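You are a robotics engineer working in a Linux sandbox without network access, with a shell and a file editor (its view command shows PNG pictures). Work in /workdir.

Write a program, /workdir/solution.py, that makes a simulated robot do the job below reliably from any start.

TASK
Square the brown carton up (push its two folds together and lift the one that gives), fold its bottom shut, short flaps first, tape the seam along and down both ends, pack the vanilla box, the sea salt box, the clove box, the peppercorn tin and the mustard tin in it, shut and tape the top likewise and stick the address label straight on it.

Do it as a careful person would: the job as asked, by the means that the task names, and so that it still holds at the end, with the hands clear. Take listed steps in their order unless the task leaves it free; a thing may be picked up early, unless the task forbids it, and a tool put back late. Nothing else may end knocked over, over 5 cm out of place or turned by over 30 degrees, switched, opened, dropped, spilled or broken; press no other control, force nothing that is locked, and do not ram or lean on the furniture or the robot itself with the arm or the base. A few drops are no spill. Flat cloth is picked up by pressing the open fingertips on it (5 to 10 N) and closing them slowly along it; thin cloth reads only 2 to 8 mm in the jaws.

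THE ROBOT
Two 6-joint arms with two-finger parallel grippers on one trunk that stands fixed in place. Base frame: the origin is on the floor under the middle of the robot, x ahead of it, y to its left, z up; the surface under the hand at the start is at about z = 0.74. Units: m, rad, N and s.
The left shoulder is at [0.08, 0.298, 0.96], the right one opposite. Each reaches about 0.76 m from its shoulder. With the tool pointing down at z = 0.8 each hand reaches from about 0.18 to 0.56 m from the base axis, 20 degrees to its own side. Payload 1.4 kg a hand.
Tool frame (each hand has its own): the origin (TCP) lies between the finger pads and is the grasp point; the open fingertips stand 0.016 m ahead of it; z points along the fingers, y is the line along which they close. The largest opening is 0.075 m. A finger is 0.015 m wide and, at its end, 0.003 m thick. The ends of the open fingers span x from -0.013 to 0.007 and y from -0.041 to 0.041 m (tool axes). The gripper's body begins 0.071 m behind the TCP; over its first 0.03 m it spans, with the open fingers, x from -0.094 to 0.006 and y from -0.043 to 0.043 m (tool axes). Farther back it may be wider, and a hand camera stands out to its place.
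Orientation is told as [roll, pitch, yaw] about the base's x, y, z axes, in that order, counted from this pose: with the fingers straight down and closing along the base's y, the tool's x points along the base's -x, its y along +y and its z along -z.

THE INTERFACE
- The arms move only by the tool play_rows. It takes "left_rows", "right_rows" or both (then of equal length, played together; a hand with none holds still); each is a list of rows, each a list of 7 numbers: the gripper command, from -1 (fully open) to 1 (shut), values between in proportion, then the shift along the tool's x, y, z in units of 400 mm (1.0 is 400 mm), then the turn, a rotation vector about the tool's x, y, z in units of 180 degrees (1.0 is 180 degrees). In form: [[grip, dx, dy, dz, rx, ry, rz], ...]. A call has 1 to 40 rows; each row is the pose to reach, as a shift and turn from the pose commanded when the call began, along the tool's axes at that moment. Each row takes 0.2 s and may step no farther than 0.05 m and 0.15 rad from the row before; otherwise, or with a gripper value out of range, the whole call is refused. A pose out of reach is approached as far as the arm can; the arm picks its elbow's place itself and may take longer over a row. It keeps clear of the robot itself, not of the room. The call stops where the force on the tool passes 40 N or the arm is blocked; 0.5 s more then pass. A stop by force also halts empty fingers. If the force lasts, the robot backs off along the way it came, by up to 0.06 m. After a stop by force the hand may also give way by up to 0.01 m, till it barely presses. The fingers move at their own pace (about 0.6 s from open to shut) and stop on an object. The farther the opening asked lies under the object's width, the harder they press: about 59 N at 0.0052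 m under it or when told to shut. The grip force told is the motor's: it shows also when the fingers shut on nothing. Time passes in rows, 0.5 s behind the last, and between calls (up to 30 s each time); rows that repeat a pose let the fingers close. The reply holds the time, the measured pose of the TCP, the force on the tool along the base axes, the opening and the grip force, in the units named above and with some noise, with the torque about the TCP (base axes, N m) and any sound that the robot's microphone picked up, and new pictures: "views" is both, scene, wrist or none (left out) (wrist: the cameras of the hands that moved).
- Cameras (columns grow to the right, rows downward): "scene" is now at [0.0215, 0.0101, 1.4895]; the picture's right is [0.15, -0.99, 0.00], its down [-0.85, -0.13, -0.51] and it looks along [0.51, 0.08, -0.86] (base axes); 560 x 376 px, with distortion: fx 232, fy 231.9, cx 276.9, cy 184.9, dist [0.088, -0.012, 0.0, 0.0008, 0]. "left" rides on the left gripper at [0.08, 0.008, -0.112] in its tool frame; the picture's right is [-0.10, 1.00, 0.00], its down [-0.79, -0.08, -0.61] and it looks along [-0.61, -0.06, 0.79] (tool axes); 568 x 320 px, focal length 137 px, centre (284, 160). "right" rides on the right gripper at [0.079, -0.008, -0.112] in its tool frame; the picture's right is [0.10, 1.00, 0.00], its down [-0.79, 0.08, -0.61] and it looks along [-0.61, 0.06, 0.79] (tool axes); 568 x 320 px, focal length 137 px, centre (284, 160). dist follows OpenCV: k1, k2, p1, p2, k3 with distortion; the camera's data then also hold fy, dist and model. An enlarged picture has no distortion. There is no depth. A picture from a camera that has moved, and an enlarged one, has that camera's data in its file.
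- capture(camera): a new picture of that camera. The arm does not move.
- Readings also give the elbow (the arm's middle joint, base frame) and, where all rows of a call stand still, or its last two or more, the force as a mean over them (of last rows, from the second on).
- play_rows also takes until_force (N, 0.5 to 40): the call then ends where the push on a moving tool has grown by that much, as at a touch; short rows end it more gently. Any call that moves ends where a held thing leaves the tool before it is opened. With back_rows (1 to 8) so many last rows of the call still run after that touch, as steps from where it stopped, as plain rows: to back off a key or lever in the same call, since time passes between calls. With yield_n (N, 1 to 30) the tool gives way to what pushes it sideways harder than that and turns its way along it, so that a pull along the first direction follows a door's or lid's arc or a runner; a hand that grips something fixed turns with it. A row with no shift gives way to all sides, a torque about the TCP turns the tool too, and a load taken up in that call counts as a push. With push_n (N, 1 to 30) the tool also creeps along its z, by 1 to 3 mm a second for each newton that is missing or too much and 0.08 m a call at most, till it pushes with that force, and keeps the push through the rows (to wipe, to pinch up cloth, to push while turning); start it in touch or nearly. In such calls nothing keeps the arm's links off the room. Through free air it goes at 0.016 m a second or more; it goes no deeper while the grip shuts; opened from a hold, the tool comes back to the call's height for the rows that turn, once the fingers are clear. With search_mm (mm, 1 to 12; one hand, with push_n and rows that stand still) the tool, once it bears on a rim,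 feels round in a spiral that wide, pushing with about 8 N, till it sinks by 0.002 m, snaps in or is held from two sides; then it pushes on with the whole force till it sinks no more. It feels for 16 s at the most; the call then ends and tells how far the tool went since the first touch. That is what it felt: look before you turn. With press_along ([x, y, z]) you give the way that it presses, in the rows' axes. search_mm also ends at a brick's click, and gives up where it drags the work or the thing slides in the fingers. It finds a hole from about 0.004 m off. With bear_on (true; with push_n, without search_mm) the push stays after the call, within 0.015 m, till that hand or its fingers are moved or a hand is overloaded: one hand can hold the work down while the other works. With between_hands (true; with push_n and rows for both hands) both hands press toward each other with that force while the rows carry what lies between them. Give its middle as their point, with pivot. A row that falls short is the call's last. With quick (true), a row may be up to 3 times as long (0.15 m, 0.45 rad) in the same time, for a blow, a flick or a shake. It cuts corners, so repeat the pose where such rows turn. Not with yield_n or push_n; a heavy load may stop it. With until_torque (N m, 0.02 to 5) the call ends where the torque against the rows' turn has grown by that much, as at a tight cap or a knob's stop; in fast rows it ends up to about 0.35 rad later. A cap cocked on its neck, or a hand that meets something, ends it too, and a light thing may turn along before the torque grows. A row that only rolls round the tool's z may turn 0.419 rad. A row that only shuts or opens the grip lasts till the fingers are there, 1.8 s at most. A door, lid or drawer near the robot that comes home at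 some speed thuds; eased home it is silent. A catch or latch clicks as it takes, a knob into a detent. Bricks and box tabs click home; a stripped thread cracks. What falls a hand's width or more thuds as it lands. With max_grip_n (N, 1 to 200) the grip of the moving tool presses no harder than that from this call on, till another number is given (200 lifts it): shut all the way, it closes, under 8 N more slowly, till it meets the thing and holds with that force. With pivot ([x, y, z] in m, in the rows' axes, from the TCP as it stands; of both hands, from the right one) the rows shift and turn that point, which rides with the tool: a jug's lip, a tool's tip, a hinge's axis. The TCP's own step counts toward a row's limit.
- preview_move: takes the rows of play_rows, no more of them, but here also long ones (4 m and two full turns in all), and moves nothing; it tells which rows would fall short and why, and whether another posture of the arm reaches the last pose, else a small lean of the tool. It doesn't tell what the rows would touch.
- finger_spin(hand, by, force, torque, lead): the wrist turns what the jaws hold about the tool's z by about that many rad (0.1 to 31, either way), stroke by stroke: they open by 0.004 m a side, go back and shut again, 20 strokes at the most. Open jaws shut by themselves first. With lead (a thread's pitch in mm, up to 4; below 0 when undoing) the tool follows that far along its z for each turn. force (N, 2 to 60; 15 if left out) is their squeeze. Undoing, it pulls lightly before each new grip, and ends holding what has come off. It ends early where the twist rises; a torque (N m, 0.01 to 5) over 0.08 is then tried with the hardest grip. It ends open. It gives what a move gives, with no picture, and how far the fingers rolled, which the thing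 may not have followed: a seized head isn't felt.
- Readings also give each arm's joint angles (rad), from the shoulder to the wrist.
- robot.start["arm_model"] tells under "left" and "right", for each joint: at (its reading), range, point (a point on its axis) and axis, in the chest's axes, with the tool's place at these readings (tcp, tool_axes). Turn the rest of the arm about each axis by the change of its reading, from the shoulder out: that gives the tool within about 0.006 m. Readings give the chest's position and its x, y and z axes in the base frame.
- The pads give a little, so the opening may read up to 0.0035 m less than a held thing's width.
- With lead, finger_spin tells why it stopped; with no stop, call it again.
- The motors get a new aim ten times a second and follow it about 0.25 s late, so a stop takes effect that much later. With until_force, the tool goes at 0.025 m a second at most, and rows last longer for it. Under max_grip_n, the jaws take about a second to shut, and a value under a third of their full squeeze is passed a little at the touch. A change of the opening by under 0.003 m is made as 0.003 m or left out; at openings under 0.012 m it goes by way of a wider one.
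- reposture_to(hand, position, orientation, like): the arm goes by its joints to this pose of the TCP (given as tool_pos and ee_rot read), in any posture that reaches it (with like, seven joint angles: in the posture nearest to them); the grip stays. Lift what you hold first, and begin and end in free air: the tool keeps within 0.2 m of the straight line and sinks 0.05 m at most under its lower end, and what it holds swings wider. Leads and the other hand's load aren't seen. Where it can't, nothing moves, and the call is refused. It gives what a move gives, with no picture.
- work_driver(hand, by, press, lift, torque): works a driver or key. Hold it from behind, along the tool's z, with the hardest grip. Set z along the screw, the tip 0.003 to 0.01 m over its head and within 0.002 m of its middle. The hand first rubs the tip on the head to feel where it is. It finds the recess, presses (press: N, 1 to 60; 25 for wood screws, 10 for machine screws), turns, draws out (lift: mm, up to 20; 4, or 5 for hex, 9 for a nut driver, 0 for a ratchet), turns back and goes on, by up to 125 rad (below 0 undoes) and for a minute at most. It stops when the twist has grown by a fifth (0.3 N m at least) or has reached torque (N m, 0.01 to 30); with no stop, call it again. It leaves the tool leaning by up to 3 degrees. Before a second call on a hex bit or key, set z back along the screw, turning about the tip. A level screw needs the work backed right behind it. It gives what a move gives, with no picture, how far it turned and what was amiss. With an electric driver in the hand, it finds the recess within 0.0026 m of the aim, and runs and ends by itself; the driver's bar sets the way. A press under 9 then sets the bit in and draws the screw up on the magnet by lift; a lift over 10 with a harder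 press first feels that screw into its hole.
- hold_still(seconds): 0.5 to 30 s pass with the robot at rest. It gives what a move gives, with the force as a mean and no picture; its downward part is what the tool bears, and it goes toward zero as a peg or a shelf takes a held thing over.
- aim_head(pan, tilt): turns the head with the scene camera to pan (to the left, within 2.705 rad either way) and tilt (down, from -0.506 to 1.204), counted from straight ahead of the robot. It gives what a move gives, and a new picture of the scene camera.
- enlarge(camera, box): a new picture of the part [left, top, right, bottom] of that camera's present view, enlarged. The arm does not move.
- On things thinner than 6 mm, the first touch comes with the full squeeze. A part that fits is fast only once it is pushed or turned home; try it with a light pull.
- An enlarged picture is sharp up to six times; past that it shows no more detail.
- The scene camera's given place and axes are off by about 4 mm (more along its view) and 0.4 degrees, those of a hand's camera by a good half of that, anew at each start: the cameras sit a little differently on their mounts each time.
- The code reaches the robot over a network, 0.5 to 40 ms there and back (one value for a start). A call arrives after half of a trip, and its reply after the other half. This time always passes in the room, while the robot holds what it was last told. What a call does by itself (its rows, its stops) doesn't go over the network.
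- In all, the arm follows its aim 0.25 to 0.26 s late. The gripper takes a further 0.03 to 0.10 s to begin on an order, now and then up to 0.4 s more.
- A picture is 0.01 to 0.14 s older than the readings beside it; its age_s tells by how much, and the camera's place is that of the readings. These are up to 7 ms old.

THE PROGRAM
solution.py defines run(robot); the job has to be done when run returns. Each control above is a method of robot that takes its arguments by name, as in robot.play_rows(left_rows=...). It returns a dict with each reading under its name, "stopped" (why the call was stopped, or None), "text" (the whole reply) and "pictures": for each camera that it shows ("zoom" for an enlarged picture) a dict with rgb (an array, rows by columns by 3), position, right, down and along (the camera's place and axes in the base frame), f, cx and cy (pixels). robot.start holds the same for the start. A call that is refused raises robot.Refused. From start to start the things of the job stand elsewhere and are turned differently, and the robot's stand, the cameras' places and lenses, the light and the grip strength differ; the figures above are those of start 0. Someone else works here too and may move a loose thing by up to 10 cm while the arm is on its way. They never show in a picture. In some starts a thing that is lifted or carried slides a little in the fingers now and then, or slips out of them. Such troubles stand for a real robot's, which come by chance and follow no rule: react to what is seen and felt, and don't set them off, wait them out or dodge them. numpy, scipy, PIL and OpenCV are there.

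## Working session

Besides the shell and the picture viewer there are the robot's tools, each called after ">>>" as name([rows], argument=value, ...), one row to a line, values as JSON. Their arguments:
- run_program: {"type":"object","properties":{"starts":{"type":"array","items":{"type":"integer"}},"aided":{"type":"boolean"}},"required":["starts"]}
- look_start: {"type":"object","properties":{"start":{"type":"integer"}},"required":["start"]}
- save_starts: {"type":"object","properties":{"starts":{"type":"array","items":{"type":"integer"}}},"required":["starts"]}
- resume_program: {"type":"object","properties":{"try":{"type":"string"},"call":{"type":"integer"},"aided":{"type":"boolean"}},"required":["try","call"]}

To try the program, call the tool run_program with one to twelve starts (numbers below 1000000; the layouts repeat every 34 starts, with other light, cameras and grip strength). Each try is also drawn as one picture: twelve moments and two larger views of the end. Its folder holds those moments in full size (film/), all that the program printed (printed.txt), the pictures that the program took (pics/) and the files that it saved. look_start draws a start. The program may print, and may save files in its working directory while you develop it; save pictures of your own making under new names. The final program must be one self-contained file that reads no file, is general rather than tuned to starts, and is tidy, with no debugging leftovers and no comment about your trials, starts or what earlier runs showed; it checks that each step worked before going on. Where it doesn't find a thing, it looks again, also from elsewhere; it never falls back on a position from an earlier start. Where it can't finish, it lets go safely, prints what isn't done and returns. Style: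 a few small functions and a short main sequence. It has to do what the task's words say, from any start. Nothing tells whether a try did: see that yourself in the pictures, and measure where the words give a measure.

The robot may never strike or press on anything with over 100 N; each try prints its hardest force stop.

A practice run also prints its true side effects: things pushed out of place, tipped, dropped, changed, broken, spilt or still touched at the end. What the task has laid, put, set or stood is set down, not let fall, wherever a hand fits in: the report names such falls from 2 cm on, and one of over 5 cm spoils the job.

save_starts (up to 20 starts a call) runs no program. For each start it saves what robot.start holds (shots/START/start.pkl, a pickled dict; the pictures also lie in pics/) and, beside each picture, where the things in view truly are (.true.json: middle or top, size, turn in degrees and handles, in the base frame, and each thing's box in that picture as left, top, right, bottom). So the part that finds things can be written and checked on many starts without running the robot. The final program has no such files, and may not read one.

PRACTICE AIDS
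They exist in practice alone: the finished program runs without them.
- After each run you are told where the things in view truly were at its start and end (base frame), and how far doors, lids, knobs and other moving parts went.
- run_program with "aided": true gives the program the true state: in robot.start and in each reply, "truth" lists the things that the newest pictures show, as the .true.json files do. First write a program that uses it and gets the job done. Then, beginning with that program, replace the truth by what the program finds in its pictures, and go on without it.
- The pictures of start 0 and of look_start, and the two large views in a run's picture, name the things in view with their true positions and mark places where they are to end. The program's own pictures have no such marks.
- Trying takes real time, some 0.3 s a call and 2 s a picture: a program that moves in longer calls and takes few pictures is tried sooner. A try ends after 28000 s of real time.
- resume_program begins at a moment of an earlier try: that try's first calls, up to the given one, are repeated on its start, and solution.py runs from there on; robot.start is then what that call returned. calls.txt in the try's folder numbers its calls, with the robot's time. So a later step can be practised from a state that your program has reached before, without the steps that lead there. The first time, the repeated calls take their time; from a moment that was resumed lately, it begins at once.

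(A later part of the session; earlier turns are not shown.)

>>> run_program(starts=[56,58,63,59,57,65,34,37,43,53,39,47], aided=true)

```text
start 56: the program ran to its end; ended at 650 s after 235 calls; force stops 0; side effects: none; picture: runs/057_start56/film.png
truly, at the start (base frame, m): vanilla box middle [0.666, 0.299, 0.753], turned -77.0 degrees; brown carton inside top [0.423, 0.143, 0.818], turned -90.0 degrees; sea salt box middle [0.534, 0.557, 0.76], turned 125.0 degrees; clove box middle [0.426, 0.357, 0.758], turned -36.0 degrees; peppercorn tin middle [0.555, 0.378, 0.76], turned -70.0 degrees; mustard tin middle [0.426, 0.495, 0.76], turned -112.0 degrees; address label middle [0.598, -0.18, 0.815], turned -95.0 degrees; brown carton back bottom flap middle [0.38, -0.007, 0.751], turned to 0.0 degrees (shut 90.0, open 0.0); brown carton left bottom flap middle [0.383, 0.173, 0.748], turned to 0.0 degrees (shut 90.0, open 0.0); brown carton back wall middle [0.468, -0.007, 0.751], turned to 178.0 degrees (shut 90.0, open 0.0); brown carton front bottom flap middle [0.379, 0.143, 0.742], turned to 0.0 degrees (shut 90.0, open 0.0); brown carton left wall middle [0.468, 0.173, 0.748], turned to 2.0 degrees (shut 90.0, open 0.0); brown carton back top flap middle [0.557, -0.007, 0.751], turned to 0.0 degrees (shut 90.0, open 0.0); brown carton left top flap middle [0.553, 0.173, 0.748], turned to 0.0 degrees (shut 90.0, open 0.0); brown carton front top flap middle [0.557, 0.143, 0.742], turned to 0.0 degrees (shut 90.0, open 0.0); label feeder middle [0.624, -0.183, 0.777], turned -95.0 degrees
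truly, at the end (base frame, m): brown carton middle [0.273, 0.147, 0.866], turned -76.0 degrees; vanilla box middle [0.562, 0.501, 0.753], turned 40.0 degrees; brown carton inside top [0.347, 0.165, 0.911], turned -76.0 degrees; sea salt box middle [0.331, 0.416, 0.76], turned 20.0 degrees; clove box middle [0.334, 0.58, 0.758], turned 40.0 degrees; peppercorn tin middle [0.551, 0.377, 0.76], turned -68.0 degrees; mustard tin middle [0.426, 0.495, 0.76], turned -112.0 degrees; address label middle [0.598, -0.18, 0.815], turned -95.0 degrees; brown carton left bottom flap middle [0.33, 0.229, 0.912], turned to 91.5 degrees (shut 90.0, open 0.0); brown carton left wall middle [0.322, 0.266, 0.866], turned to 87.7 degrees (shut 90.0, open 0.0); brown carton front bottom flap middle [0.296, 0.153, 0.947], turned to 38.8 degrees (shut 90.0, open 0.0); brown carton back bottom flap middle [0.393, 0.171, 0.94], turned to 53.3 degrees (shut 90.0, open 0.0); brown carton back wall middle [0.423, 0.178, 0.866], turned to 92.3 degrees (shut 90.0, open 0.0); brown carton right bottom flap middle [0.366, 0.096, 0.911], turned to 92.6 degrees (shut 90.0, open 0.0); brown carton left top flap middle [0.322, 0.266, 0.782], turned to -0.0 degrees (shut 90.0, open 0.0); brown carton front top flap middle [0.273, 0.147, 0.778], turned to 0.6 degrees (shut 90.0, open 0.0)
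truly, parts that move: brown carton back bottom flap turns from 90 (shut) to 0 (open) degrees: 0 at the start, 0 to 90.4 on the way, 53.3 at the end; brown carton left bottom flap turns from 90 (shut) to 0 (open) degrees: 0 at the start, 0 to 150.8 on the way, 91.5 at the end; brown carton back wall turns from 90 (shut) to 0 (open) degrees: 178 at the start, 45 to 178 on the way, 92.3 at the end; brown carton front bottom flap turns from 90 (shut) to 0 (open) degrees: 0 at the start, 0 to 90.4 on the way, 38.8 at the end; brown carton left wall turns from 90 (shut) to 0 (open) degrees: 2 at the start, 2 to 135 on the way, 87.7 at the end; brown carton back top flap turns from 90 (shut) to 0 (open) degrees: 0 at the start, -6.1 to 1.6 on the way, -1.5 at the end; brown carton left top flap turns from 90 (shut) to 0 (open) degrees: 0 at the start, 0 to 0 on the way, -0 at the end; brown carton front top flap turns from 90 (shut) to 0 (open) degrees: 0 at the start, 0 to 5.7 on the way, 0.6 at the end
#203 571s Trying again: the tape did not stick
#232 642s Stopped: the tape does not hold the flaps down. Not done: taping its bottom, packing it, shutting its top, taping its top, putting the tape gun back, sticking the label on.
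#235 650s END cpu 73 TRUE[0.347 0.165 0.866] y14.0 up-z tilt0 sh92.3 bot 39,92,53,93 top 1,-0,?,?

start 58: the program ran to its end; ended at 1371 s after 567 calls; force stops 0; side effects: none; picture: runs/057_start58/film.png
truly, at the start (base frame, m): vanilla box middle [0.48, 0.328, 0.753], turned -109.0 degrees; brown carton inside top [0.489, 0.088, 0.818], turned -109.0 degrees; sea salt box middle [0.694, 0.22, 0.76], turned -35.0 degrees; clove box middle [0.736, 0.371, 0.758], turned -77.0 degrees; peppercorn tin middle [0.622, 0.347, 0.76], turned -118.0 degrees; mustard tin middle [0.42, 0.511, 0.76], turned -106.0 degrees; address label middle [0.67, -0.174, 0.815], turned -92.0 degrees; brown carton left bottom flap middle [0.46, 0.129, 0.748], turned to 0.0 degrees (shut 90.0, open 0.0); brown carton front bottom flap middle [0.447, 0.102, 0.742], turned to 0.0 degrees (shut 90.0, open 0.0); brown carton left wall middle [0.541, 0.102, 0.748], turned to 2.0 degrees (shut 90.0, open 0.0); brown carton back bottom flap middle [0.399, -0.04, 0.751], turned to 0.0 degrees (shut 90.0, open 0.0); brown carton right bottom flap middle [0.394, -0.07, 0.744], turned to -0.0 degrees (shut 90.0, open 0.0); red tape gun middle [0.653, -0.371, 0.769], turned -6.0 degrees; brown carton left top flap middle [0.621, 0.075, 0.748], turned to 0.0 degrees (shut 90.0, open 0.0); brown carton back wall middle [0.484, -0.068, 0.751], turned to 178.0 degrees (shut 90.0, open 0.0); brown carton front top flap middle [0.616, 0.045, 0.742], turned to 0.0 degrees (shut 90.0, open 0.0)
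truly, at the end (base frame, m): brown carton middle [0.52, 0.085, 0.792], turned -22.0 degrees; vanilla box middle [0.474, 0.064, 0.76], turned 158.0 degrees; brown carton inside top [0.491, 0.014, 0.748], turned -22.0 degrees; sea salt box middle [0.424, 0.008, 0.767], turned -23.0 degrees; clove box middle [0.57, 0.014, 0.765], turned -22.0 degrees; peppercorn tin middle [0.546, -0.047, 0.767], turned -175.0 degrees; mustard tin middle [0.49, -0.007, 0.765], turned 146.0 degrees; address label middle [0.482, -0.024, 0.845], turned -116.0 degrees; brown carton left top flap middle [0.429, 0.039, 0.839], turned to 89.8 degrees (shut 90.0, open 0.0); brown carton left wall middle [0.394, 0.053, 0.792], turned to 88.3 degrees (shut 90.0, open 0.0); brown carton front top flap middle [0.505, 0.049, 0.843], turned to 90.1 degrees (shut 90.0, open 0.0); brown carton back top flap middle [0.48, -0.024, 0.843], turned to 90.1 degrees (shut 90.0, open 0.0); brown carton back wall middle [0.466, -0.059, 0.792], turned to 91.7 degrees (shut 90.0, open 0.0); brown carton left bottom flap middle [0.429, 0.04, 0.745], turned to 89.7 degrees (shut 90.0, open 0.0); brown carton right top flap middle [0.556, -0.014, 0.839], turned to 89.8 degrees (shut 90.0, open 0.0); brown carton front bottom flap middle [0.505, 0.049, 0.742], turned to 90.0 degrees (shut 90.0, open 0.0)
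truly, parts that move: brown carton left bottom flap turns from 90 (shut) to 0 (open) degrees: 0 at the start, 0 to 153.8 on the way, 89.7 at the end; brown carton front bottom flap turns from 90 (shut) to 0 (open) degrees: 0 at the start, 0 to 90.5 on the way, 90 at the end; brown carton left wall turns from 90 (shut) to 0 (open) degrees: 2 at the start, 2 to 135 on the way, 88.3 at the end; brown carton back bottom flap turns from 90 (shut) to 0 (open) degrees: 0 at the start, 0 to 90.4 on the way, 90 at the end; brown carton right bottom flap turns from 90 (shut) to 0 (open) degrees: -0 at the start, -0 to 151.9 on the way, 89.7 at the end; brown carton left top flap turns from 90 (shut) to 0 (open) degrees: 0 at the start, -48.7 to 132 on the way, 89.8 at the end; brown carton back wall turns from 90 (shut) to 0 (open) degrees: 178 at the start, 45 to 178 on the way, 91.7 at the end; brown carton front top flap turns from 90 (shut) to 0 (open) degrees: 0 at the start, -0.5 to 90.3 on the way, 90.1 at the end
#397 1038s STOP stopped in row 2 (right hand): the arm was blocked (hand on something outside); the commanded pose is now the measured one
#405 1052s Trying again: stopped in row 2 (right hand): the arm was blocked (hand on something outside); the commanded pose is now the measured one
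#447 1112s STOP stopped in row 1 (right hand): the arm was blocked (hand on something outside); the commanded pose is now the measured one
#451 1121s Trying again: stopped in row 1 (right hand): the arm was blocked (hand on something outside); the commanded pose is now the measured one
#567 1371s END cpu 128 TRUE[0.491 0.013 0.792] y67.9 up+z tilt0 sh91.7 bot 90,90,?,? top 90,90,90,90

start 63: the program ran to its end; ended at 576 s after 206 calls; force stops 0; side effects: none; picture: runs/057_start63/film.png
truly, at the start (base frame, m): vanilla box middle [0.502, 0.415, 0.753], turned -162.0 degrees; brown carton inside top [0.413, -0.013, 0.818], turned -65.0 degrees; sea salt box middle [0.545, 0.276, 0.76], turned 120.0 degrees; clove box middle [0.387, 0.179, 0.758], turned -87.0 degrees; peppercorn tin middle [0.375, 0.429, 0.76], turned -42.0 degrees; mustard tin middle [0.354, 0.299, 0.76], turned 111.0 degrees; address label middle [0.568, -0.308, 0.815], turned -100.0 degrees; red tape gun middle [0.493, -0.463, 0.769], turned -7.0 degrees; brown carton left bottom flap middle [0.363, -0.003, 0.748], turned to 0.0 degrees (shut 90.0, open 0.0); brown carton right bottom flap middle [0.454, -0.192, 0.744], turned to -0.0 degrees (shut 90.0, open 0.0); brown carton left wall middle [0.44, 0.034, 0.748], turned to 2.0 degrees (shut 90.0, open 0.0); brown carton back bottom flap middle [0.437, -0.167, 0.751], turned to 0.0 degrees (shut 90.0, open 0.0); brown carton front bottom flap middle [0.373, -0.032, 0.742], turned to 0.0 degrees (shut 90.0, open 0.0); label feeder middle [0.594, -0.313, 0.777], turned -100.0 degrees; brown carton left top flap middle [0.517, 0.07, 0.748], turned to 0.0 degrees (shut 90.0, open 0.0); brown carton front top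 flap middle [0.533, 0.045, 0.742], turned to 0.0 degrees (shut 90.0, open 0.0)
truly, at the end (base frame, m): brown carton middle [0.302, 0.113, 0.866], turned -72.0 degrees; vanilla box middle [0.502, 0.415, 0.753], turned -162.0 degrees; brown carton inside top [0.375, 0.137, 0.911], turned -72.0 degrees; sea salt box middle [0.545, 0.276, 0.76], turned 120.0 degrees; clove box middle [0.457, 0.262, 0.758], turned 5.0 degrees; peppercorn tin middle [0.375, 0.429, 0.76], turned -42.0 degrees; mustard tin middle [0.354, 0.299, 0.76], turned 111.0 degrees; address label middle [0.568, -0.308, 0.815], turned -100.0 degrees; brown carton left bottom flap middle [0.353, 0.2, 0.911], turned to 93.5 degrees (shut 90.0, open 0.0); brown carton left wall middle [0.342, 0.236, 0.866], turned to 88.4 degrees (shut 90.0, open 0.0); brown carton front bottom flap middle [0.325, 0.12, 0.947], turned to 39.6 degrees (shut 90.0, open 0.0); brown carton back bottom flap middle [0.42, 0.147, 0.94], turned to 53.3 degrees (shut 90.0, open 0.0); brown carton back wall middle [0.449, 0.157, 0.866], turned to 91.6 degrees (shut 90.0, open 0.0); brown carton left top flap middle [0.342, 0.236, 0.782], turned to -0.0 degrees (shut 90.0, open 0.0); brown carton right bottom flap middle [0.398, 0.07, 0.912], turned to 92.3 degrees (shut 90.0, open 0.0); brown carton front top flap middle [0.302, 0.113, 0.778], turned to 0.8 degrees (shut 90.0, open 0.0)
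truly, parts that move: brown carton left bottom flap turns from 90 (shut) to 0 (open) degrees: 0 at the start, 0 to 154 on the way, 93.5 at the end; brown carton right bottom flap turns from 90 (shut) to 0 (open) degrees: -0 at the start, -0 to 152.1 on the way, 92.3 at the end; brown carton left wall turns from 90 (shut) to 0 (open) degrees: 2 at the start, 2 to 135 on the way, 88.4 at the end; brown carton back bottom flap turns from 90 (shut) to 0 (open) degrees: 0 at the start, 0 to 90.4 on the way, 53.3 at the end; brown carton front bottom flap turns from 90 (shut) to 0 (open) degrees: 0 at the start, 0 to 90.5 on the way, 39.6 at the end; brown carton left top flap turns from 90 (shut) to 0 (open) degrees: 0 at the start, 0 to 0 on the way, -0 at the end; brown carton front top flap turns from 90 (shut) to 0 (open) degrees: 0 at the start, -0.1 to 1.9 on the way, 0.8 at the end; brown carton back wall turns from 90 (shut) to 0 (open) degrees: 178 at the start, 45 to 178 on the way, 91.6 at the end
#203 568s Stopped: the tape does not hold the flaps down. Not done: taping its bottom, packing it, shutting its top, taping its top, putting the tape gun back, sticking the label on.
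#206 576s END cpu 58 TRUE[0.375 0.137 0.866] y18.2 up-z tilt0 sh91.6 bot 40,94,53,92 top 1,-0,?,?

start 59: the program ran to its end; ended at 1271 s after 507 calls; force stops 0; side effects: none; picture: runs/057_start59/film.png
truly, at the start (base frame, m): vanilla box middle [0.516, 0.166, 0.753], turned 146.0 degrees; brown carton inside top [0.402, -0.013, 0.818], turned -115.0 degrees; sea salt box middle [0.351, 0.184, 0.76], turned -138.0 degrees; clove box middle [0.597, -0.144, 0.758], turned 2.0 degrees; peppercorn tin middle [0.28, 0.309, 0.76], turned -80.0 degrees; mustard tin middle [0.55, 0.378, 0.76], turned -64.0 degrees; address label middle [0.605, -0.342, 0.815], turned -89.0 degrees; brown carton left bottom flap middle [0.378, 0.032, 0.748], turned to 0.0 degrees (shut 90.0, open 0.0); red tape gun middle [0.479, -0.54, 0.769], turned 12.0 degrees; brown carton front bottom flap middle [0.362, 0.006, 0.742], turned to 0.0 degrees (shut 90.0, open 0.0); brown carton left wall middle [0.455, -0.004, 0.748], turned to 2.0 degrees (shut 90.0, open 0.0); brown carton right wall middle [0.366, -0.195, 0.744], turned to 2.0 degrees (shut 90.0, open 0.0); brown carton right bottom flap middle [0.289, -0.159, 0.744], turned to -0.0 degrees (shut 90.0, open 0.0); brown carton back wall middle [0.379, -0.168, 0.751], turned to 178.0 degrees (shut 90.0, open 0.0); brown carton back top flap middle [0.46, -0.205, 0.751], turned to 0.0 degrees (shut 90.0, open 0.0); brown carton back bottom flap middle [0.299, -0.13, 0.751], turned to 0.0 degrees (shut 90.0, open 0.0)
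truly, at the end (base frame, m): brown carton middle [0.52, 0.058, 0.792], turned -26.0 degrees; vanilla box middle [0.474, 0.045, 0.76], turned 153.0 degrees; brown carton inside top [0.487, -0.011, 0.748], turned -26.0 degrees; sea salt box middle [0.43, -0.007, 0.767], turned 154.0 degrees; clove box middle [0.566, -0.008, 0.765], turned 152.0 degrees; peppercorn tin middle [0.534, -0.071, 0.767], turned -31.0 degrees; mustard tin middle [0.491, -0.031, 0.765], turned 0.0 degrees; address label middle [0.484, -0.042, 0.845], turned -116.0 degrees; brown carton back top flap middle [0.475, -0.048, 0.843], turned to 90.1 degrees (shut 90.0, open 0.0); brown carton left top flap middle [0.428, 0.019, 0.839], turned to 89.9 degrees (shut 90.0, open 0.0); brown carton back wall middle [0.458, -0.083, 0.792], turned to 92.3 degrees (shut 90.0, open 0.0); brown carton left wall middle [0.393, 0.034, 0.792], turned to 87.7 degrees (shut 90.0, open 0.0); red tape gun middle [0.477, -0.539, 0.769], turned 12.0 degrees; brown carton front top flap middle [0.503, 0.024, 0.843], turned to 90.2 degrees (shut 90.0, open 0.0); brown carton right top flap middle [0.55, -0.044, 0.839], turned to 89.9 degrees (shut 90.0, open 0.0); label feeder middle [0.631, -0.342, 0.777], turned -89.0 degrees
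truly, parts that move: brown carton left bottom flap turns from 90 (shut) to 0 (open) degrees: 0 at the start, 0 to 152.4 on the way, 89.7 at the end; brown carton front bottom flap turns from 90 (shut) to 0 (open) degrees: 0 at the start, 0 to 90.4 on the way, 90 at the end; brown carton left wall turns from 90 (shut) to 0 (open) degrees: 2 at the start, 2 to 135 on the way, 87.7 at the end; brown carton right wall turns from 90 (shut) to 0 (open) degrees: 2 at the start, 2 to 92.5 on the way, 87.7 at the end; brown carton right bottom flap turns from 90 (shut) to 0 (open) degrees: -0 at the start, -0 to 152.8 on the way, 89.7 at the end; brown carton back wall turns from 90 (shut) to 0 (open) degrees: 178 at the start, 45 to 178 on the way, 92.3 at the end; brown carton back top flap turns from 90 (shut) to 0 (open) degrees: 0 at the start, -4.6 to 90.3 on the way, 90.1 at the end; brown carton back bottom flap turns from 90 (shut) to 0 (open) degrees: 0 at the start, 0 to 90.4 on the way, 90 at the end
#507 1271s END cpu 118 TRUE[ 0.486 -0.011  0.792] y64.1 up+z tilt0 sh92.3 bot ?,?,?,? top 90,90,90,90

start 57: the program ran to its end; ended at 603 s after 215 calls; force stops 0; side effects: none; picture: runs/057_start57/film.png
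truly, at the start (base frame, m): vanilla box middle [0.431, 0.236, 0.753], turned 53.0 degrees; brown carton inside top [0.474, -0.035, 0.818], turned -94.0 degrees; sea salt box middle [0.576, 0.156, 0.76], turned -79.0 degrees; clove box middle [0.497, 0.374, 0.758], turned 70.0 degrees; peppercorn tin middle [0.319, 0.15, 0.76], turned -6.0 degrees; mustard tin middle [0.284, 0.27, 0.76], turned 12.0 degrees; address label middle [0.602, -0.361, 0.815], turned -92.0 degrees; brown carton back bottom flap middle [0.419, -0.181, 0.751], turned to 0.0 degrees (shut 90.0, open 0.0); brown carton front bottom flap middle [0.43, -0.032, 0.742], turned to 0.0 degrees (shut 90.0, open 0.0); brown carton left bottom flap middle [0.436, -0.002, 0.748], turned to 0.0 degrees (shut 90.0, open 0.0); brown carton back wall middle [0.508, -0.187, 0.751], turned to 178.0 degrees (shut 90.0, open 0.0); brown carton left wall middle [0.52, -0.008, 0.748], turned to 2.0 degrees (shut 90.0, open 0.0); brown carton back top flap middle [0.596, -0.193, 0.751], turned to 0.0 degrees (shut 90.0, open 0.0); brown carton left top flap middle [0.605, -0.013, 0.748], turned to 0.0 degrees (shut 90.0, open 0.0); label feeder middle [0.628, -0.362, 0.777], turned -92.0 degrees
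truly, at the end (base frame, m): brown carton middle [0.456, -0.053, 0.866], turned -30.0 degrees; vanilla box middle [0.361, 0.401, 0.753], turned 21.0 degrees; brown carton inside top [0.494, 0.014, 0.911], turned -30.0 degrees; sea salt box middle [0.399, 0.282, 0.76], turned 1.0 degrees; clove box middle [0.497, 0.374, 0.758], turned 70.0 degrees; peppercorn tin middle [0.497, 0.26, 0.76], turned -134.0 degrees; mustard tin middle [0.284, 0.27, 0.76], turned 12.0 degrees; address label middle [0.602, -0.361, 0.815], turned -92.0 degrees; brown carton left wall middle [0.404, 0.066, 0.866], turned to 88.0 degrees (shut 90.0, open 0.0); brown carton left bottom flap middle [0.436, 0.046, 0.911], turned to 92.8 degrees (shut 90.0, open 0.0); brown carton back bottom flap middle [0.518, 0.045, 0.917], turned to 90.3 degrees (shut 90.0, open 0.0); brown carton back wall middle [0.537, 0.078, 0.866], turned to 92.0 degrees (shut 90.0, open 0.0); brown carton front bottom flap middle [0.475, -0.02, 0.917], turned to 90.3 degrees (shut 90.0, open 0.0); brown carton left top flap middle [0.404, 0.066, 0.782], turned to -0.0 degrees (shut 90.0, open 0.0); red tape gun middle [0.472, -0.535, 0.769], turned 50.0 degrees; brown carton front top flap middle [0.457, -0.052, 0.778], turned to 1.8 degrees (shut 90.0, open 0.0)
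truly, parts that move: brown carton back bottom flap turns from 90 (shut) to 0 (open) degrees: 0 at the start, 0 to 90.4 on the way, 90.3 at the end; brown carton front bottom flap turns from 90 (shut) to 0 (open) degrees: 0 at the start, 0 to 90.4 on the way, 90.3 at the end; brown carton left bottom flap turns from 90 (shut) to 0 (open) degrees: 0 at the start, 0 to 152.8 on the way, 92.8 at the end; brown carton back wall turns from 90 (shut) to 0 (open) degrees: 178 at the start, 45 to 178 on the way, 92 at the end; brown carton left wall turns from 90 (shut) to 0 (open) degrees: 2 at the start, 2 to 135 on the way, 88 at the end; brown carton back top flap turns from 90 (shut) to 0 (open) degrees: 0 at the start, 0 to 1.3 on the way, 0.9 at the end; brown carton left top flap turns from 90 (shut) to 0 (open) degrees: 0 at the start, 0 to 0 on the way, -0 at the end; brown carton front top flap turns from 90 (shut) to 0 (open) degrees: 0 at the start, -0.6 to 5.1 on the way, 1.8 at the end
#206 572s STOP stopped in row 27 (right hand): the arm was blocked; the commanded pose is now the measured one
#206 572s Stopped: stopped in row 27 (right hand): the arm was blocked; the commanded pose is now the measured one. Not done: taping its bottom, packing it, shutting its top, taping its top, putting the tape gun back, sticking the label on.
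#215 603s END cpu 63 TRUE[0.494 0.014 0.866] y60.2 up-z tilt0 sh92.0 bot 90,93,90,? top 2,-0,?,?

start 65: the program ran to its end; ended at 1574 s after 601 calls; force stops 0; side effects: none; picture: runs/057_start65/film.png
truly, at the start (base frame, m): vanilla box middle [0.415, 0.296, 0.753], turned 4.0 degrees; brown carton inside top [0.408, 0.099, 0.818], turned -98.0 degrees; sea salt box middle [0.549, 0.46, 0.76], turned -114.0 degrees; clove box middle [0.607, 0.283, 0.758], turned -12.0 degrees; peppercorn tin middle [0.439, 0.493, 0.76], turned 38.0 degrees; mustard tin middle [0.526, 0.338, 0.76], turned 10.0 degrees; address label middle [0.588, -0.199, 0.815], turned -93.0 degrees; brown carton back bottom flap middle [0.342, -0.043, 0.751], turned to 0.0 degrees (shut 90.0, open 0.0); brown carton front bottom flap middle [0.364, 0.106, 0.742], turned to 0.0 degrees (shut 90.0, open 0.0); brown carton back wall middle [0.43, -0.056, 0.751], turned to 178.0 degrees (shut 90.0, open 0.0); brown carton left bottom flap middle [0.372, 0.135, 0.748], turned to 0.0 degrees (shut 90.0, open 0.0); brown carton left wall middle [0.456, 0.122, 0.748], turned to 2.0 degrees (shut 90.0, open 0.0); brown carton back top flap middle [0.517, -0.069, 0.751], turned to 0.0 degrees (shut 90.0, open 0.0); brown carton left top flap middle [0.54, 0.11, 0.748], turned to 0.0 degrees (shut 90.0, open 0.0); label feeder middle [0.614, -0.201, 0.777], turned -93.0 degrees
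truly, at the end (base frame, m): brown carton middle [0.449, 0.05, 0.793], turned -92.0 degrees; vanilla box middle [0.41, 0.09, 0.761], turned -90.0 degrees; brown carton inside top [0.372, 0.053, 0.748], turned -92.0 degrees; sea salt box middle [0.355, 0.109, 0.767], turned 88.0 degrees; clove box middle [0.402, -0.013, 0.766], turned -95.0 degrees; peppercorn tin middle [0.331, -0.01, 0.767], turned -52.0 degrees; mustard tin middle [0.366, 0.049, 0.764], turned -51.0 degrees; address label middle [0.588, -0.199, 0.815], turned -93.0 degrees; brown carton left top flap middle [0.374, 0.122, 0.842], turned to 86.1 degrees (shut 90.0, open 0.0); brown carton left wall middle [0.376, 0.16, 0.793], turned to 89.8 degrees (shut 90.0, open 0.0); brown carton back top flap middle [0.321, 0.055, 0.871], turned to 42.8 degrees (shut 90.0, open 0.0); brown carton front top flap middle [0.44, 0.051, 0.881], turned to 12.0 degrees (shut 90.0, open 0.0); red tape gun middle [0.503, -0.395, 0.769], turned 50.0 degrees; brown carton left bottom flap middle [0.375, 0.122, 0.746], turned to 89.7 degrees (shut 90.0, open 0.0); brown carton right top flap middle [0.369, -0.016, 0.842], turned to 86.4 degrees (shut 90.0, open 0.0); brown carton back wall middle [0.295, 0.056, 0.792], turned to 90.2 degrees (shut 90.0, open 0.0)
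truly, parts that move: brown carton back bottom flap turns from 90 (shut) to 0 (open) degrees: 0 at the start, 0 to 90.4 on the way, 89.8 at the end; brown carton front bottom flap turns from 90 (shut) to 0 (open) degrees: 0 at the start, 0 to 90.4 on the way, 89.8 at the end; brown carton back wall turns from 90 (shut) to 0 (open) degrees: 178 at the start, 45 to 178 on the way, 90.2 at the end; brown carton left bottom flap turns from 90 (shut) to 0 (open) degrees: 0 at the start, 0 to 153.1 on the way, 89.7 at the end; brown carton left wall turns from 90 (shut) to 0 (open) degrees: 2 at the start, 2 to 135 on the way, 89.8 at the end; brown carton back top flap turns from 90 (shut) to 0 (open) degrees: 0 at the start, -4 to 81.2 on the way, 42.8 at the end; brown carton left top flap turns from 90 (shut) to 0 (open) degrees: 0 at the start, -50.7 to 132.1 on the way, 86.1 at the end; brown carton front top flap turns from 90 (shut) to 0 (open) degrees: 0 at the start, -0.1 to 39.9 on the way, 12 at the end
#173 495s Trying again: the long flaps sprang open
#442 1133s STOP stopped in row 1 (right hand): the arm was blocked (hand on something outside); the commanded pose is now the measured one
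#450 1146s Trying again: stopped in row 1 (right hand): the arm was blocked (hand on something outside); the commanded pose is now the measured one
#481 1240s Trying again: the short flaps did not go in
#554 1419s Trying again: the long flaps sprang open
#585 1513s Trying again: the short flaps did not go in
#598 1568s Stopped: the short flaps did not go in. Not done: shutting its top, taping its top, putting the tape gun back, sticking the label on.
#601 1574s END cpu 135 TRUE[0.372 0.053 0.793] y-2.2 up+z tilt0 sh90.2 bot ?,90,?,? top 12,86,43,86

start 34: the program ran to its end; ended at 1528 s after 625 calls; force stops 0; side effects: none; picture: runs/057_start34/film.png
truly, at the start (base frame, m): vanilla box middle [0.606, 0.135, 0.753], turned 110.0 degrees; brown carton inside top [0.385, 0.07, 0.818], turned -90.0 degrees; sea salt box middle [0.464, 0.319, 0.76], turned 14.0 degrees; clove box middle [0.59, 0.274, 0.758], turned 67.0 degrees; peppercorn tin middle [0.384, 0.235, 0.76], turned 47.0 degrees; mustard tin middle [0.263, 0.365, 0.76], turned 91.0 degrees; address label middle [0.55, -0.275, 0.815], turned -90.0 degrees; brown carton back bottom flap middle [0.341, -0.08, 0.751], turned to 0.0 degrees (shut 90.0, open 0.0); brown carton front bottom flap middle [0.341, 0.07, 0.742], turned to 0.0 degrees (shut 90.0, open 0.0); brown carton left bottom flap middle [0.345, 0.1, 0.748], turned to 0.0 degrees (shut 90.0, open 0.0); brown carton back wall middle [0.43, -0.08, 0.751], turned to 178.0 degrees (shut 90.0, open 0.0); brown carton left wall middle [0.43, 0.1, 0.748], turned to 2.0 degrees (shut 90.0, open 0.0); brown carton back top flap middle [0.519, -0.08, 0.751], turned to 0.0 degrees (shut 90.0, open 0.0); brown carton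 left top flap middle [0.515, 0.1, 0.748], turned to 0.0 degrees (shut 90.0, open 0.0); label feeder middle [0.576, -0.275, 0.777], turned -90.0 degrees
truly, at the end (base frame, m): brown carton middle [0.419, 0.158, 0.792], turned -61.0 degrees; vanilla box middle [0.374, 0.174, 0.76], turned 119.0 degrees; sea salt box middle [0.317, 0.162, 0.767], turned -60.0 degrees; clove box middle [0.423, 0.09, 0.765], turned -72.0 degrees; peppercorn tin middle [0.358, 0.05, 0.767], turned 29.0 degrees; mustard tin middle [0.337, 0.099, 0.769], turned -67.0 degrees; address label middle [0.55, -0.275, 0.815], turned -90.0 degrees; brown carton left top flap middle [0.318, 0.18, 0.839], turned to 89.7 degrees (shut 90.0, open 0.0); brown carton front top flap middle [0.385, 0.139, 0.843], turned to 90.0 degrees (shut 90.0, open 0.0); brown carton left wall middle [0.3, 0.213, 0.792], turned to 89.7 degrees (shut 90.0, open 0.0); brown carton back top flap middle [0.318, 0.101, 0.843], turned to 89.8 degrees (shut 90.0, open 0.0); red tape gun middle [0.437, -0.44, 0.769], turned 39.0 degrees; brown carton left bottom flap middle [0.318, 0.18, 0.745], turned to 89.7 degrees (shut 90.0, open 0.0); brown carton right top flap middle [0.385, 0.06, 0.839], turned to 89.7 degrees (shut 90.0, open 0.0); brown carton back wall middle [0.285, 0.082, 0.792], turned to 90.3 degrees (shut 90.0, open 0.0); brown carton front bottom flap middle [0.385, 0.139, 0.742], turned to 90.0 degrees (shut 90.0, open 0.0)
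truly, parts that move: brown carton back bottom flap turns from 90 (shut) to 0 (open) degrees: 0 at the start, 0 to 90.4 on the way, 90 at the end; brown carton front bottom flap turns from 90 (shut) to 0 (open) degrees: 0 at the start, 0 to 90.5 on the way, 90 at the end; brown carton left bottom flap turns from 90 (shut) to 0 (open) degrees: 0 at the start, 0 to 153.5 on the way, 89.7 at the end; brown carton back wall turns from 90 (shut) to 0 (open) degrees: 178 at the start, 45 to 178 on the way, 90.3 at the end; brown carton left wall turns from 90 (shut) to 0 (open) degrees: 2 at the start, 2 to 135 on the way, 89.7 at the end; brown carton back top flap turns from 90 (shut) to 0 (open) degrees: 0 at the start, -2.4 to 90.3 on the way, 89.8 at the end; brown carton left top flap turns from 90 (shut) to 0 (open) degrees: 0 at the start, -50.7 to 132 on the way, 89.7 at the end; brown carton front top flap turns from 90 (shut) to 0 (open) degrees: 0 at the start, 0 to 90.3 on the way, 90 at the end
solution.py:2060: UserWarning: Optimal rotation is not uniquely or poorly defined for the given sets of vectors.
  A, B = np.array(A), np.array(B); R = Rotation.align_vectors(B - B.mean(0), A - A.mean(0))[0].as_matrix()
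#15 25s Trying again: cannot find the mustard tin
#387 1007s Trying again: the mustard tin finds no room in the carton
#484 1227s Trying again: the right hand is held up
#534 1326s Trying again: the long flaps sprang open
#622 1521s Stopped: the tape does not hold the flaps down. Not done: taping its top, putting the tape gun back, sticking the label on.
#625 1528s END cpu 153 TRUE[0.352 0.12  0.792] y29.2 up+z tilt0 sh90.3 bot ?,90,?,? top 90,90,90,90

start 37: the program ran to its end; ended at 1771 s after 747 calls; force stops 0; side effects: none; picture: runs/057_start37/film.png
truly, at the start (base frame, m): brown carton middle [0.368, -0.005, 0.742], turned -76.0 degrees; vanilla box middle [0.581, 0.26, 0.753], turned 52.0 degrees; brown carton inside top [0.324, -0.015, 0.818], turned -76.0 degrees; sea salt box middle [0.327, 0.29, 0.76], turned 107.0 degrees; clove box middle [0.423, 0.207, 0.758], turned 8.0 degrees; peppercorn tin middle [0.309, 0.194, 0.76], turned -67.0 degrees; mustard tin middle [0.425, 0.351, 0.76], turned 87.0 degrees; address label middle [0.462, -0.317, 0.815], turned -74.0 degrees; brown carton left bottom flap middle [0.278, 0.005, 0.748], turned to 0.0 degrees (shut 90.0, open 0.0); brown carton front bottom flap middle [0.281, -0.026, 0.742], turned to 0.0 degrees (shut 90.0, open 0.0); brown carton left wall middle [0.361, 0.025, 0.748], turned to 2.0 degrees (shut 90.0, open 0.0); brown carton back bottom flap middle [0.317, -0.171, 0.751], turned to 0.0 degrees (shut 90.0, open 0.0); brown carton back wall middle [0.403, -0.15, 0.751], turned to 178.0 degrees (shut 90.0, open 0.0); brown carton left top flap middle [0.443, 0.045, 0.748], turned to 0.0 degrees (shut 90.0, open 0.0); brown carton front top flap middle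 [0.454, 0.016, 0.742], turned to 0.0 degrees (shut 90.0, open 0.0); brown carton back top flap middle [0.489, -0.13, 0.751], turned to 0.0 degrees (shut 90.0, open 0.0)
truly, at the end (base frame, m): brown carton middle [0.512, 0.031, 0.792], turned -26.0 degrees; vanilla box middle [0.475, 0.018, 0.76], turned -20.0 degrees; brown carton inside top [0.478, -0.038, 0.748], turned -26.0 degrees; sea salt box middle [0.436, -0.029, 0.767], turned -21.0 degrees; clove box middle [0.562, -0.027, 0.765], turned -40.0 degrees; peppercorn tin middle [0.533, -0.104, 0.767], turned -155.0 degrees; mustard tin middle [0.517, -0.051, 0.773], turned -132.0 degrees; address label middle [0.462, -0.317, 0.815], turned -74.0 degrees; brown carton back top flap middle [0.447, -0.102, 0.881], turned to 9.8 degrees (shut 90.0, open 0.0); label feeder middle [0.487, -0.31, 0.777], turned -74.0 degrees; brown carton back wall middle [0.445, -0.108, 0.792], turned to 90.2 degrees (shut 90.0, open 0.0); red tape gun middle [0.472, -0.498, 0.769], turned 39.0 degrees; brown carton left top flap middle [0.416, -0.008, 0.846], turned to 79.7 degrees (shut 90.0, open 0.0); brown carton front top flap middle [0.507, 0.022, 0.88], turned to 14.5 degrees (shut 90.0, open 0.0); brown carton right top flap middle [0.54, -0.069, 0.846], turned to 79.9 degrees (shut 90.0, open 0.0); brown carton left wall middle [0.382, 0.008, 0.792], turned to 89.8 degrees (shut 90.0, open 0.0)
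truly, parts that move: brown carton left bottom flap turns from 90 (shut) to 0 (open) degrees: 0 at the start, 0 to 153.2 on the way, 89.7 at the end; brown carton front bottom flap turns from 90 (shut) to 0 (open) degrees: 0 at the start, 0 to 90.5 on the way, 90 at the end; brown carton left wall turns from 90 (shut) to 0 (open) degrees: 2 at the start, 2 to 135 on the way, 89.8 at the end; brown carton back bottom flap turns from 90 (shut) to 0 (open) degrees: 0 at the start, 0 to 90.4 on the way, 89.9 at the end; brown carton back wall turns from 90 (shut) to 0 (open) degrees: 178 at the start, 45 to 178 on the way, 90.2 at the end; brown carton left top flap turns from 90 (shut) to 0 (open) degrees: 0 at the start, -50.1 to 132 on the way, 79.7 at the end; brown carton front top flap turns from 90 (shut) to 0 (open) degrees: 0 at the start, -0.7 to 35.8 on the way, 14.5 at the end; brown carton back top flap turns from 90 (shut) to 0 (open) degrees: 0 at the start, -1.5 to 24.3 on the way, 9.8 at the end
#366 963s Trying again: the mustard tin finds no room in the carton
#395 1045s Trying again: the mustard tin finds no room in the carton
#423 1122s Trying again: the mustard tin finds no room in the carton
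#452 1204s Trying again: the mustard tin finds no room in the carton
#550 1423s Trying again: the right hand is held up
#590 1482s Trying again: the right hand is held up
#629 1540s Trying again: the right hand is held up
#668 1598s Trying again: the right hand is held up
#746 1769s Stopped: the right hand is held up. Not done: shutting its top, taping its top, putting the tape gun back, sticking the label on.
#747 1771s END cpu 193 TRUE[ 0.478 -0.039  0.793] y64.0 up+z tilt0 sh90.2 bot ?,?,?,? top 14,80,10,80

start 43: the program ran to its end; ended at 1418 s after 573 calls; force stops 0; side effects: none; picture: runs/057_start43/film.png
truly, at the start (base frame, m): brown carton middle [0.343, 0.038, 0.742], turned -72.0 degrees; vanilla box middle [0.486, 0.383, 0.753], turned 0.0 degrees; brown carton inside top [0.301, 0.025, 0.818], turned -72.0 degrees; sea salt box middle [0.516, 0.2, 0.76], turned 162.0 degrees; clove box middle [0.264, 0.315, 0.758], turned 171.0 degrees; peppercorn tin middle [0.273, 0.445, 0.76], turned -155.0 degrees; mustard tin middle [0.388, 0.252, 0.76], turned 33.0 degrees; address label middle [0.474, -0.295, 0.815], turned -87.0 degrees; brown carton front bottom flap middle [0.259, 0.011, 0.742], turned to 0.0 degrees (shut 90.0, open 0.0); brown carton left bottom flap middle [0.253, 0.041, 0.748], turned to 0.0 degrees (shut 90.0, open 0.0); brown carton back bottom flap middle [0.305, -0.132, 0.751], turned to 0.0 degrees (shut 90.0, open 0.0); brown carton left wall middle [0.334, 0.067, 0.748], turned to 2.0 degrees (shut 90.0, open 0.0); brown carton back wall middle [0.389, -0.104, 0.751], turned to 178.0 degrees (shut 90.0, open 0.0); brown carton left top flap middle [0.415, 0.093, 0.748], turned to 0.0 degrees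 (shut 90.0, open 0.0); brown carton front top flap middle [0.428, 0.066, 0.742], turned to 0.0 degrees (shut 90.0, open 0.0); brown carton back top flap middle [0.474, -0.077, 0.751], turned to 0.0 degrees (shut 90.0, open 0.0)
truly, at the end (base frame, m): brown carton middle [0.522, 0.011, 0.792], turned -85.0 degrees; vanilla box middle [0.484, 0.051, 0.76], turned -85.0 degrees; brown carton inside top [0.446, 0.005, 0.748], turned -85.0 degrees; sea salt box middle [0.422, 0.063, 0.767], turned 94.0 degrees; clove box middle [0.485, -0.059, 0.765], turned 95.0 degrees; peppercorn tin middle [0.422, -0.066, 0.767], turned 2.0 degrees; mustard tin middle [0.426, -0.004, 0.764], turned -80.0 degrees; address label middle [0.474, -0.295, 0.815], turned -87.0 degrees; label feeder middle [0.5, -0.294, 0.777], turned -87.0 degrees; brown carton left top flap middle [0.441, 0.071, 0.84], turned to 88.1 degrees (shut 90.0, open 0.0); brown carton left wall middle [0.437, 0.109, 0.792], turned to 88.7 degrees (shut 90.0, open 0.0); brown carton right top flap middle [0.451, -0.066, 0.842], turned to 86.4 degrees (shut 90.0, open 0.0); brown carton back top flap middle [0.382, -0.004, 0.879], turned to 18.5 degrees (shut 90.0, open 0.0); brown carton right wall middle [0.455, -0.103, 0.792], turned to 88.7 degrees (shut 90.0, open 0.0); red tape gun middle [0.488, -0.476, 0.769], turned 50.0 degrees; brown carton front top flap middle [0.492, 0.009, 0.866], turned to 53.4 degrees (shut 90.0, open 0.0)
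truly, parts that move: brown carton front bottom flap turns from 90 (shut) to 0 (open) degrees: 0 at the start, 0 to 90.4 on the way, 90 at the end; brown carton left bottom flap turns from 90 (shut) to 0 (open) degrees: 0 at the start, 0 to 152.1 on the way, 89.8 at the end; brown carton back bottom flap turns from 90 (shut) to 0 (open) degrees: 0 at the start, 0 to 90.4 on the way, 90.1 at the end; brown carton left wall turns from 90 (shut) to 0 (open) degrees: 2 at the start, 2 to 135 on the way, 88.7 at the end; brown carton back wall turns from 90 (shut) to 0 (open) degrees: 178 at the start, 45 to 178 on the way, 91.3 at the end; brown carton left top flap turns from 90 (shut) to 0 (open) degrees: 0 at the start, -50.8 to 132 on the way, 88.1 at the end; brown carton front top flap turns from 90 (shut) to 0 (open) degrees: 0 at the start, -0.1 to 91.2 on the way, 53.4 at the end; brown carton back top flap turns from 90 (shut) to 0 (open) degrees: 0 at the start, -0.1 to 53.1 on the way, 18.5 at the end
#424 1085s STOP stopped in row 2 (right hand): the arm was blocked (hand on something outside); the commanded pose is now the measured one
#428 1094s Trying again: stopped in row 2 (right hand): the arm was blocked (hand on something outside); the commanded pose is now the measured one
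#456 1142s Trying again: the left hand is held up
#486 1232s Trying again: the short flaps did not go in
#536 1312s STOP stopped in row 1 (right hand): the arm was blocked (hand on something outside); the commanded pose is now the measured one
#540 1321s Trying again: stopped in row 1 (right hand): the arm was blocked (hand on something outside); the commanded pose is now the measured one
#570 1411s Stopped: the short flaps did not go in. Not done: shutting its top, taping its top, putting the tape gun back, sticking the label on.
#573 1418s END cpu 125 TRUE[0.446 0.005 0.792] y4.9 up+z tilt0 sh91.3 bot ?,?,?,? top 53,88,18,86

start 53: the program ran to its end; ended at 699 s after 252 calls; force stops 0; side effects: none; picture: runs/057_start53/film.png
truly, at the start (base frame, m): vanilla box middle [0.329, 0.383, 0.753], turned 1.0 degrees; brown carton inside top [0.359, 0.127, 0.818], turned -116.0 degrees; sea salt box middle [0.498, 0.452, 0.76], turned 133.0 degrees; clove box middle [0.579, 0.183, 0.758], turned -32.0 degrees; peppercorn tin middle [0.378, 0.483, 0.76], turned 178.0 degrees; mustard tin middle [0.459, 0.316, 0.76], turned -108.0 degrees; address label middle [0.475, -0.269, 0.815], turned -84.0 degrees; brown carton back bottom flap middle [0.254, 0.012, 0.751], turned to 0.0 degrees (shut 90.0, open 0.0); brown carton right bottom flap middle [0.244, -0.017, 0.744], turned to -0.0 degrees (shut 90.0, open 0.0); brown carton back wall middle [0.333, -0.028, 0.751], turned to 178.0 degrees (shut 90.0, open 0.0); brown carton front bottom flap middle [0.32, 0.146, 0.742], turned to 0.0 degrees (shut 90.0, open 0.0); brown carton back top flap middle [0.413, -0.067, 0.751], turned to 0.0 degrees (shut 90.0, open 0.0); brown carton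 left bottom flap middle [0.336, 0.171, 0.748], turned to 0.0 degrees (shut 90.0, open 0.0); brown carton left wall middle [0.413, 0.134, 0.748], turned to 2.0 degrees (shut 90.0, open 0.0); brown carton left top flap middle [0.489, 0.097, 0.748], turned to 0.0 degrees (shut 90.0, open 0.0); label feeder middle [0.501, -0.266, 0.777], turned -84.0 degrees
truly, at the end (base frame, m): brown carton middle [0.449, -0.071, 0.866], turned -27.0 degrees; vanilla box middle [0.329, 0.383, 0.753], turned 1.0 degrees; sea salt box middle [0.498, 0.452, 0.76], turned 133.0 degrees; clove box middle [0.444, 0.545, 0.758], turned -139.0 degrees; peppercorn tin middle [0.378, 0.483, 0.76], turned 178.0 degrees; mustard tin middle [0.308, 0.542, 0.76], turned 131.0 degrees; address label middle [0.475, -0.269, 0.815], turned -84.0 degrees; brown carton front bottom flap middle [0.463, -0.044, 0.94], turned to 53.3 degrees (shut 90.0, open 0.0); brown carton left wall middle [0.392, 0.045, 0.866], turned to 88.0 degrees (shut 90.0, open 0.0); label feeder middle [0.501, -0.266, 0.777], turned -84.0 degrees; brown carton left bottom flap middle [0.425, 0.026, 0.911], turned to 92.8 degrees (shut 90.0, open 0.0); red tape gun middle [0.46, -0.416, 0.769], turned -8.0 degrees; brown carton back bottom flap middle [0.51, 0.036, 0.94], turned to 53.3 degrees (shut 90.0, open 0.0); brown carton back wall middle [0.524, 0.063, 0.866], turned to 92.0 degrees (shut 90.0, open 0.0); brown carton front top flap middle [0.449, -0.071, 0.778], turned to 1.0 degrees (shut 90.0, open 0.0); brown carton left top flap middle [0.392, 0.045, 0.782], turned to -0.0 degrees (shut 90.0, open 0.0)
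truly, parts that move: brown carton back bottom flap turns from 90 (shut) to 0 (open) degrees: 0 at the start, 0 to 90.4 on the way, 53.3 at the end; brown carton right bottom flap turns from 90 (shut) to 0 (open) degrees: -0 at the start, -0 to 153.3 on the way, 93 at the end; brown carton back wall turns from 90 (shut) to 0 (open) degrees: 178 at the start, 45 to 178 on the way, 92 at the end; brown carton front bottom flap turns from 90 (shut) to 0 (open) degrees: 0 at the start, 0 to 90.4 on the way, 53.3 at the end; brown carton back top flap turns from 90 (shut) to 0 (open) degrees: 0 at the start, 0 to 1.2 on the way, 1.2 at the end; brown carton left bottom flap turns from 90 (shut) to 0 (open) degrees: 0 at the start, 0 to 152.9 on the way, 92.8 at the end; brown carton left wall turns from 90 (shut) to 0 (open) degrees: 2 at the start, 2 to 135 on the way, 88 at the end; brown carton left top flap turns from 90 (shut) to 0 (open) degrees: 0 at the start, 0 to 0 on the way, -0 at the end
#163 472s Trying again: the long flaps sprang open
#185 528s Trying again: the long flaps sprang open
#207 585s Trying again: the long flaps sprang open
#229 641s Trying again: the long flaps sprang open
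#251 697s Stopped: the long flaps sprang open. Not done: shutting its bottom, taping its bottom, packing it, shutting its top, taping its top, putting the tape gun back, sticking the label on.
#252 699s END cpu 60 TRUE[ 0.484 -0.003  0.866] y62.7 up-z tilt0 sh92.0 bot 53,93,53,? top 1,?,?,?

start 39: the program ran to its end; ended at 251 s after 111 calls; force stops 0; side effects: pc carton right is still touched; pc carton back is still touched; picture: runs/057_start39/film.png
truly, at the start (base frame, m): vanilla box middle [0.386, 0.277, 0.753], turned -67.0 degrees; brown carton inside top [0.448, -0.033, 0.818], turned -3.0 degrees; sea salt box middle [0.676, 0.411, 0.76], turned -3.0 degrees; clove box middle [0.503, 0.323, 0.758], turned 123.0 degrees; peppercorn tin middle [0.646, 0.317, 0.76], turned -72.0 degrees; mustard tin middle [0.517, 0.437, 0.76], turned -42.0 degrees; address label middle [0.516, -0.251, 0.815], turned -86.0 degrees; red tape gun middle [0.49, -0.435, 0.769], turned 15.0 degrees; label feeder middle [0.542, -0.249, 0.777], turned -86.0 degrees; brown carton left bottom flap middle [0.415, -0.071, 0.748], turned to 0.0 degrees (shut 90.0, open 0.0); brown carton front bottom flap middle [0.445, -0.077, 0.742], turned to 0.0 degrees (shut 90.0, open 0.0)
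truly, at the end (base frame, m): brown carton middle [0.371, 0.19, 0.742], turned -68.0 degrees; vanilla box middle [0.528, 0.322, 0.753], turned 0.0 degrees; brown carton inside top [0.33, 0.174, 0.818], turned -68.0 degrees; clove box middle [0.39, 0.437, 0.758], turned -160.0 degrees; peppercorn tin middle [0.646, 0.317, 0.76], turned -72.0 degrees; mustard tin middle [0.514, 0.437, 0.76], turned -39.0 degrees; address label middle [0.516, -0.251, 0.815], turned -86.0 degrees; brown carton left wall middle [0.33, 0.294, 0.818], turned to 93.4 degrees (shut 90.0, open 0.0); brown carton left bottom flap middle [0.251, 0.262, 0.818], turned to 0.0 degrees (shut 90.0, open 0.0); brown carton right wall middle [0.409, 0.095, 0.819], turned to 93.4 degrees (shut 90.0, open 0.0); brown carton left top flap middle [0.41, 0.325, 0.818], turned to 0.3 degrees (shut 90.0, open 0.0); brown carton right bottom flap middle [0.33, 0.064, 0.818], turned to -0.1 degrees (shut 90.0, open 0.0); brown carton right top flap middle [0.488, 0.126, 0.818], turned to -0.0 degrees (shut 90.0, open 0.0); brown carton back wall middle [0.368, 0.198, 0.895], turned to 86.6 degrees (shut 90.0, open 0.0); brown carton back bottom flap middle [0.285, 0.166, 0.895], turned to 0.5 degrees (shut 90.0, open 0.0); brown carton back top flap middle [0.451, 0.231, 0.895], turned to 0.0 degrees (shut 90.0, open 0.0)
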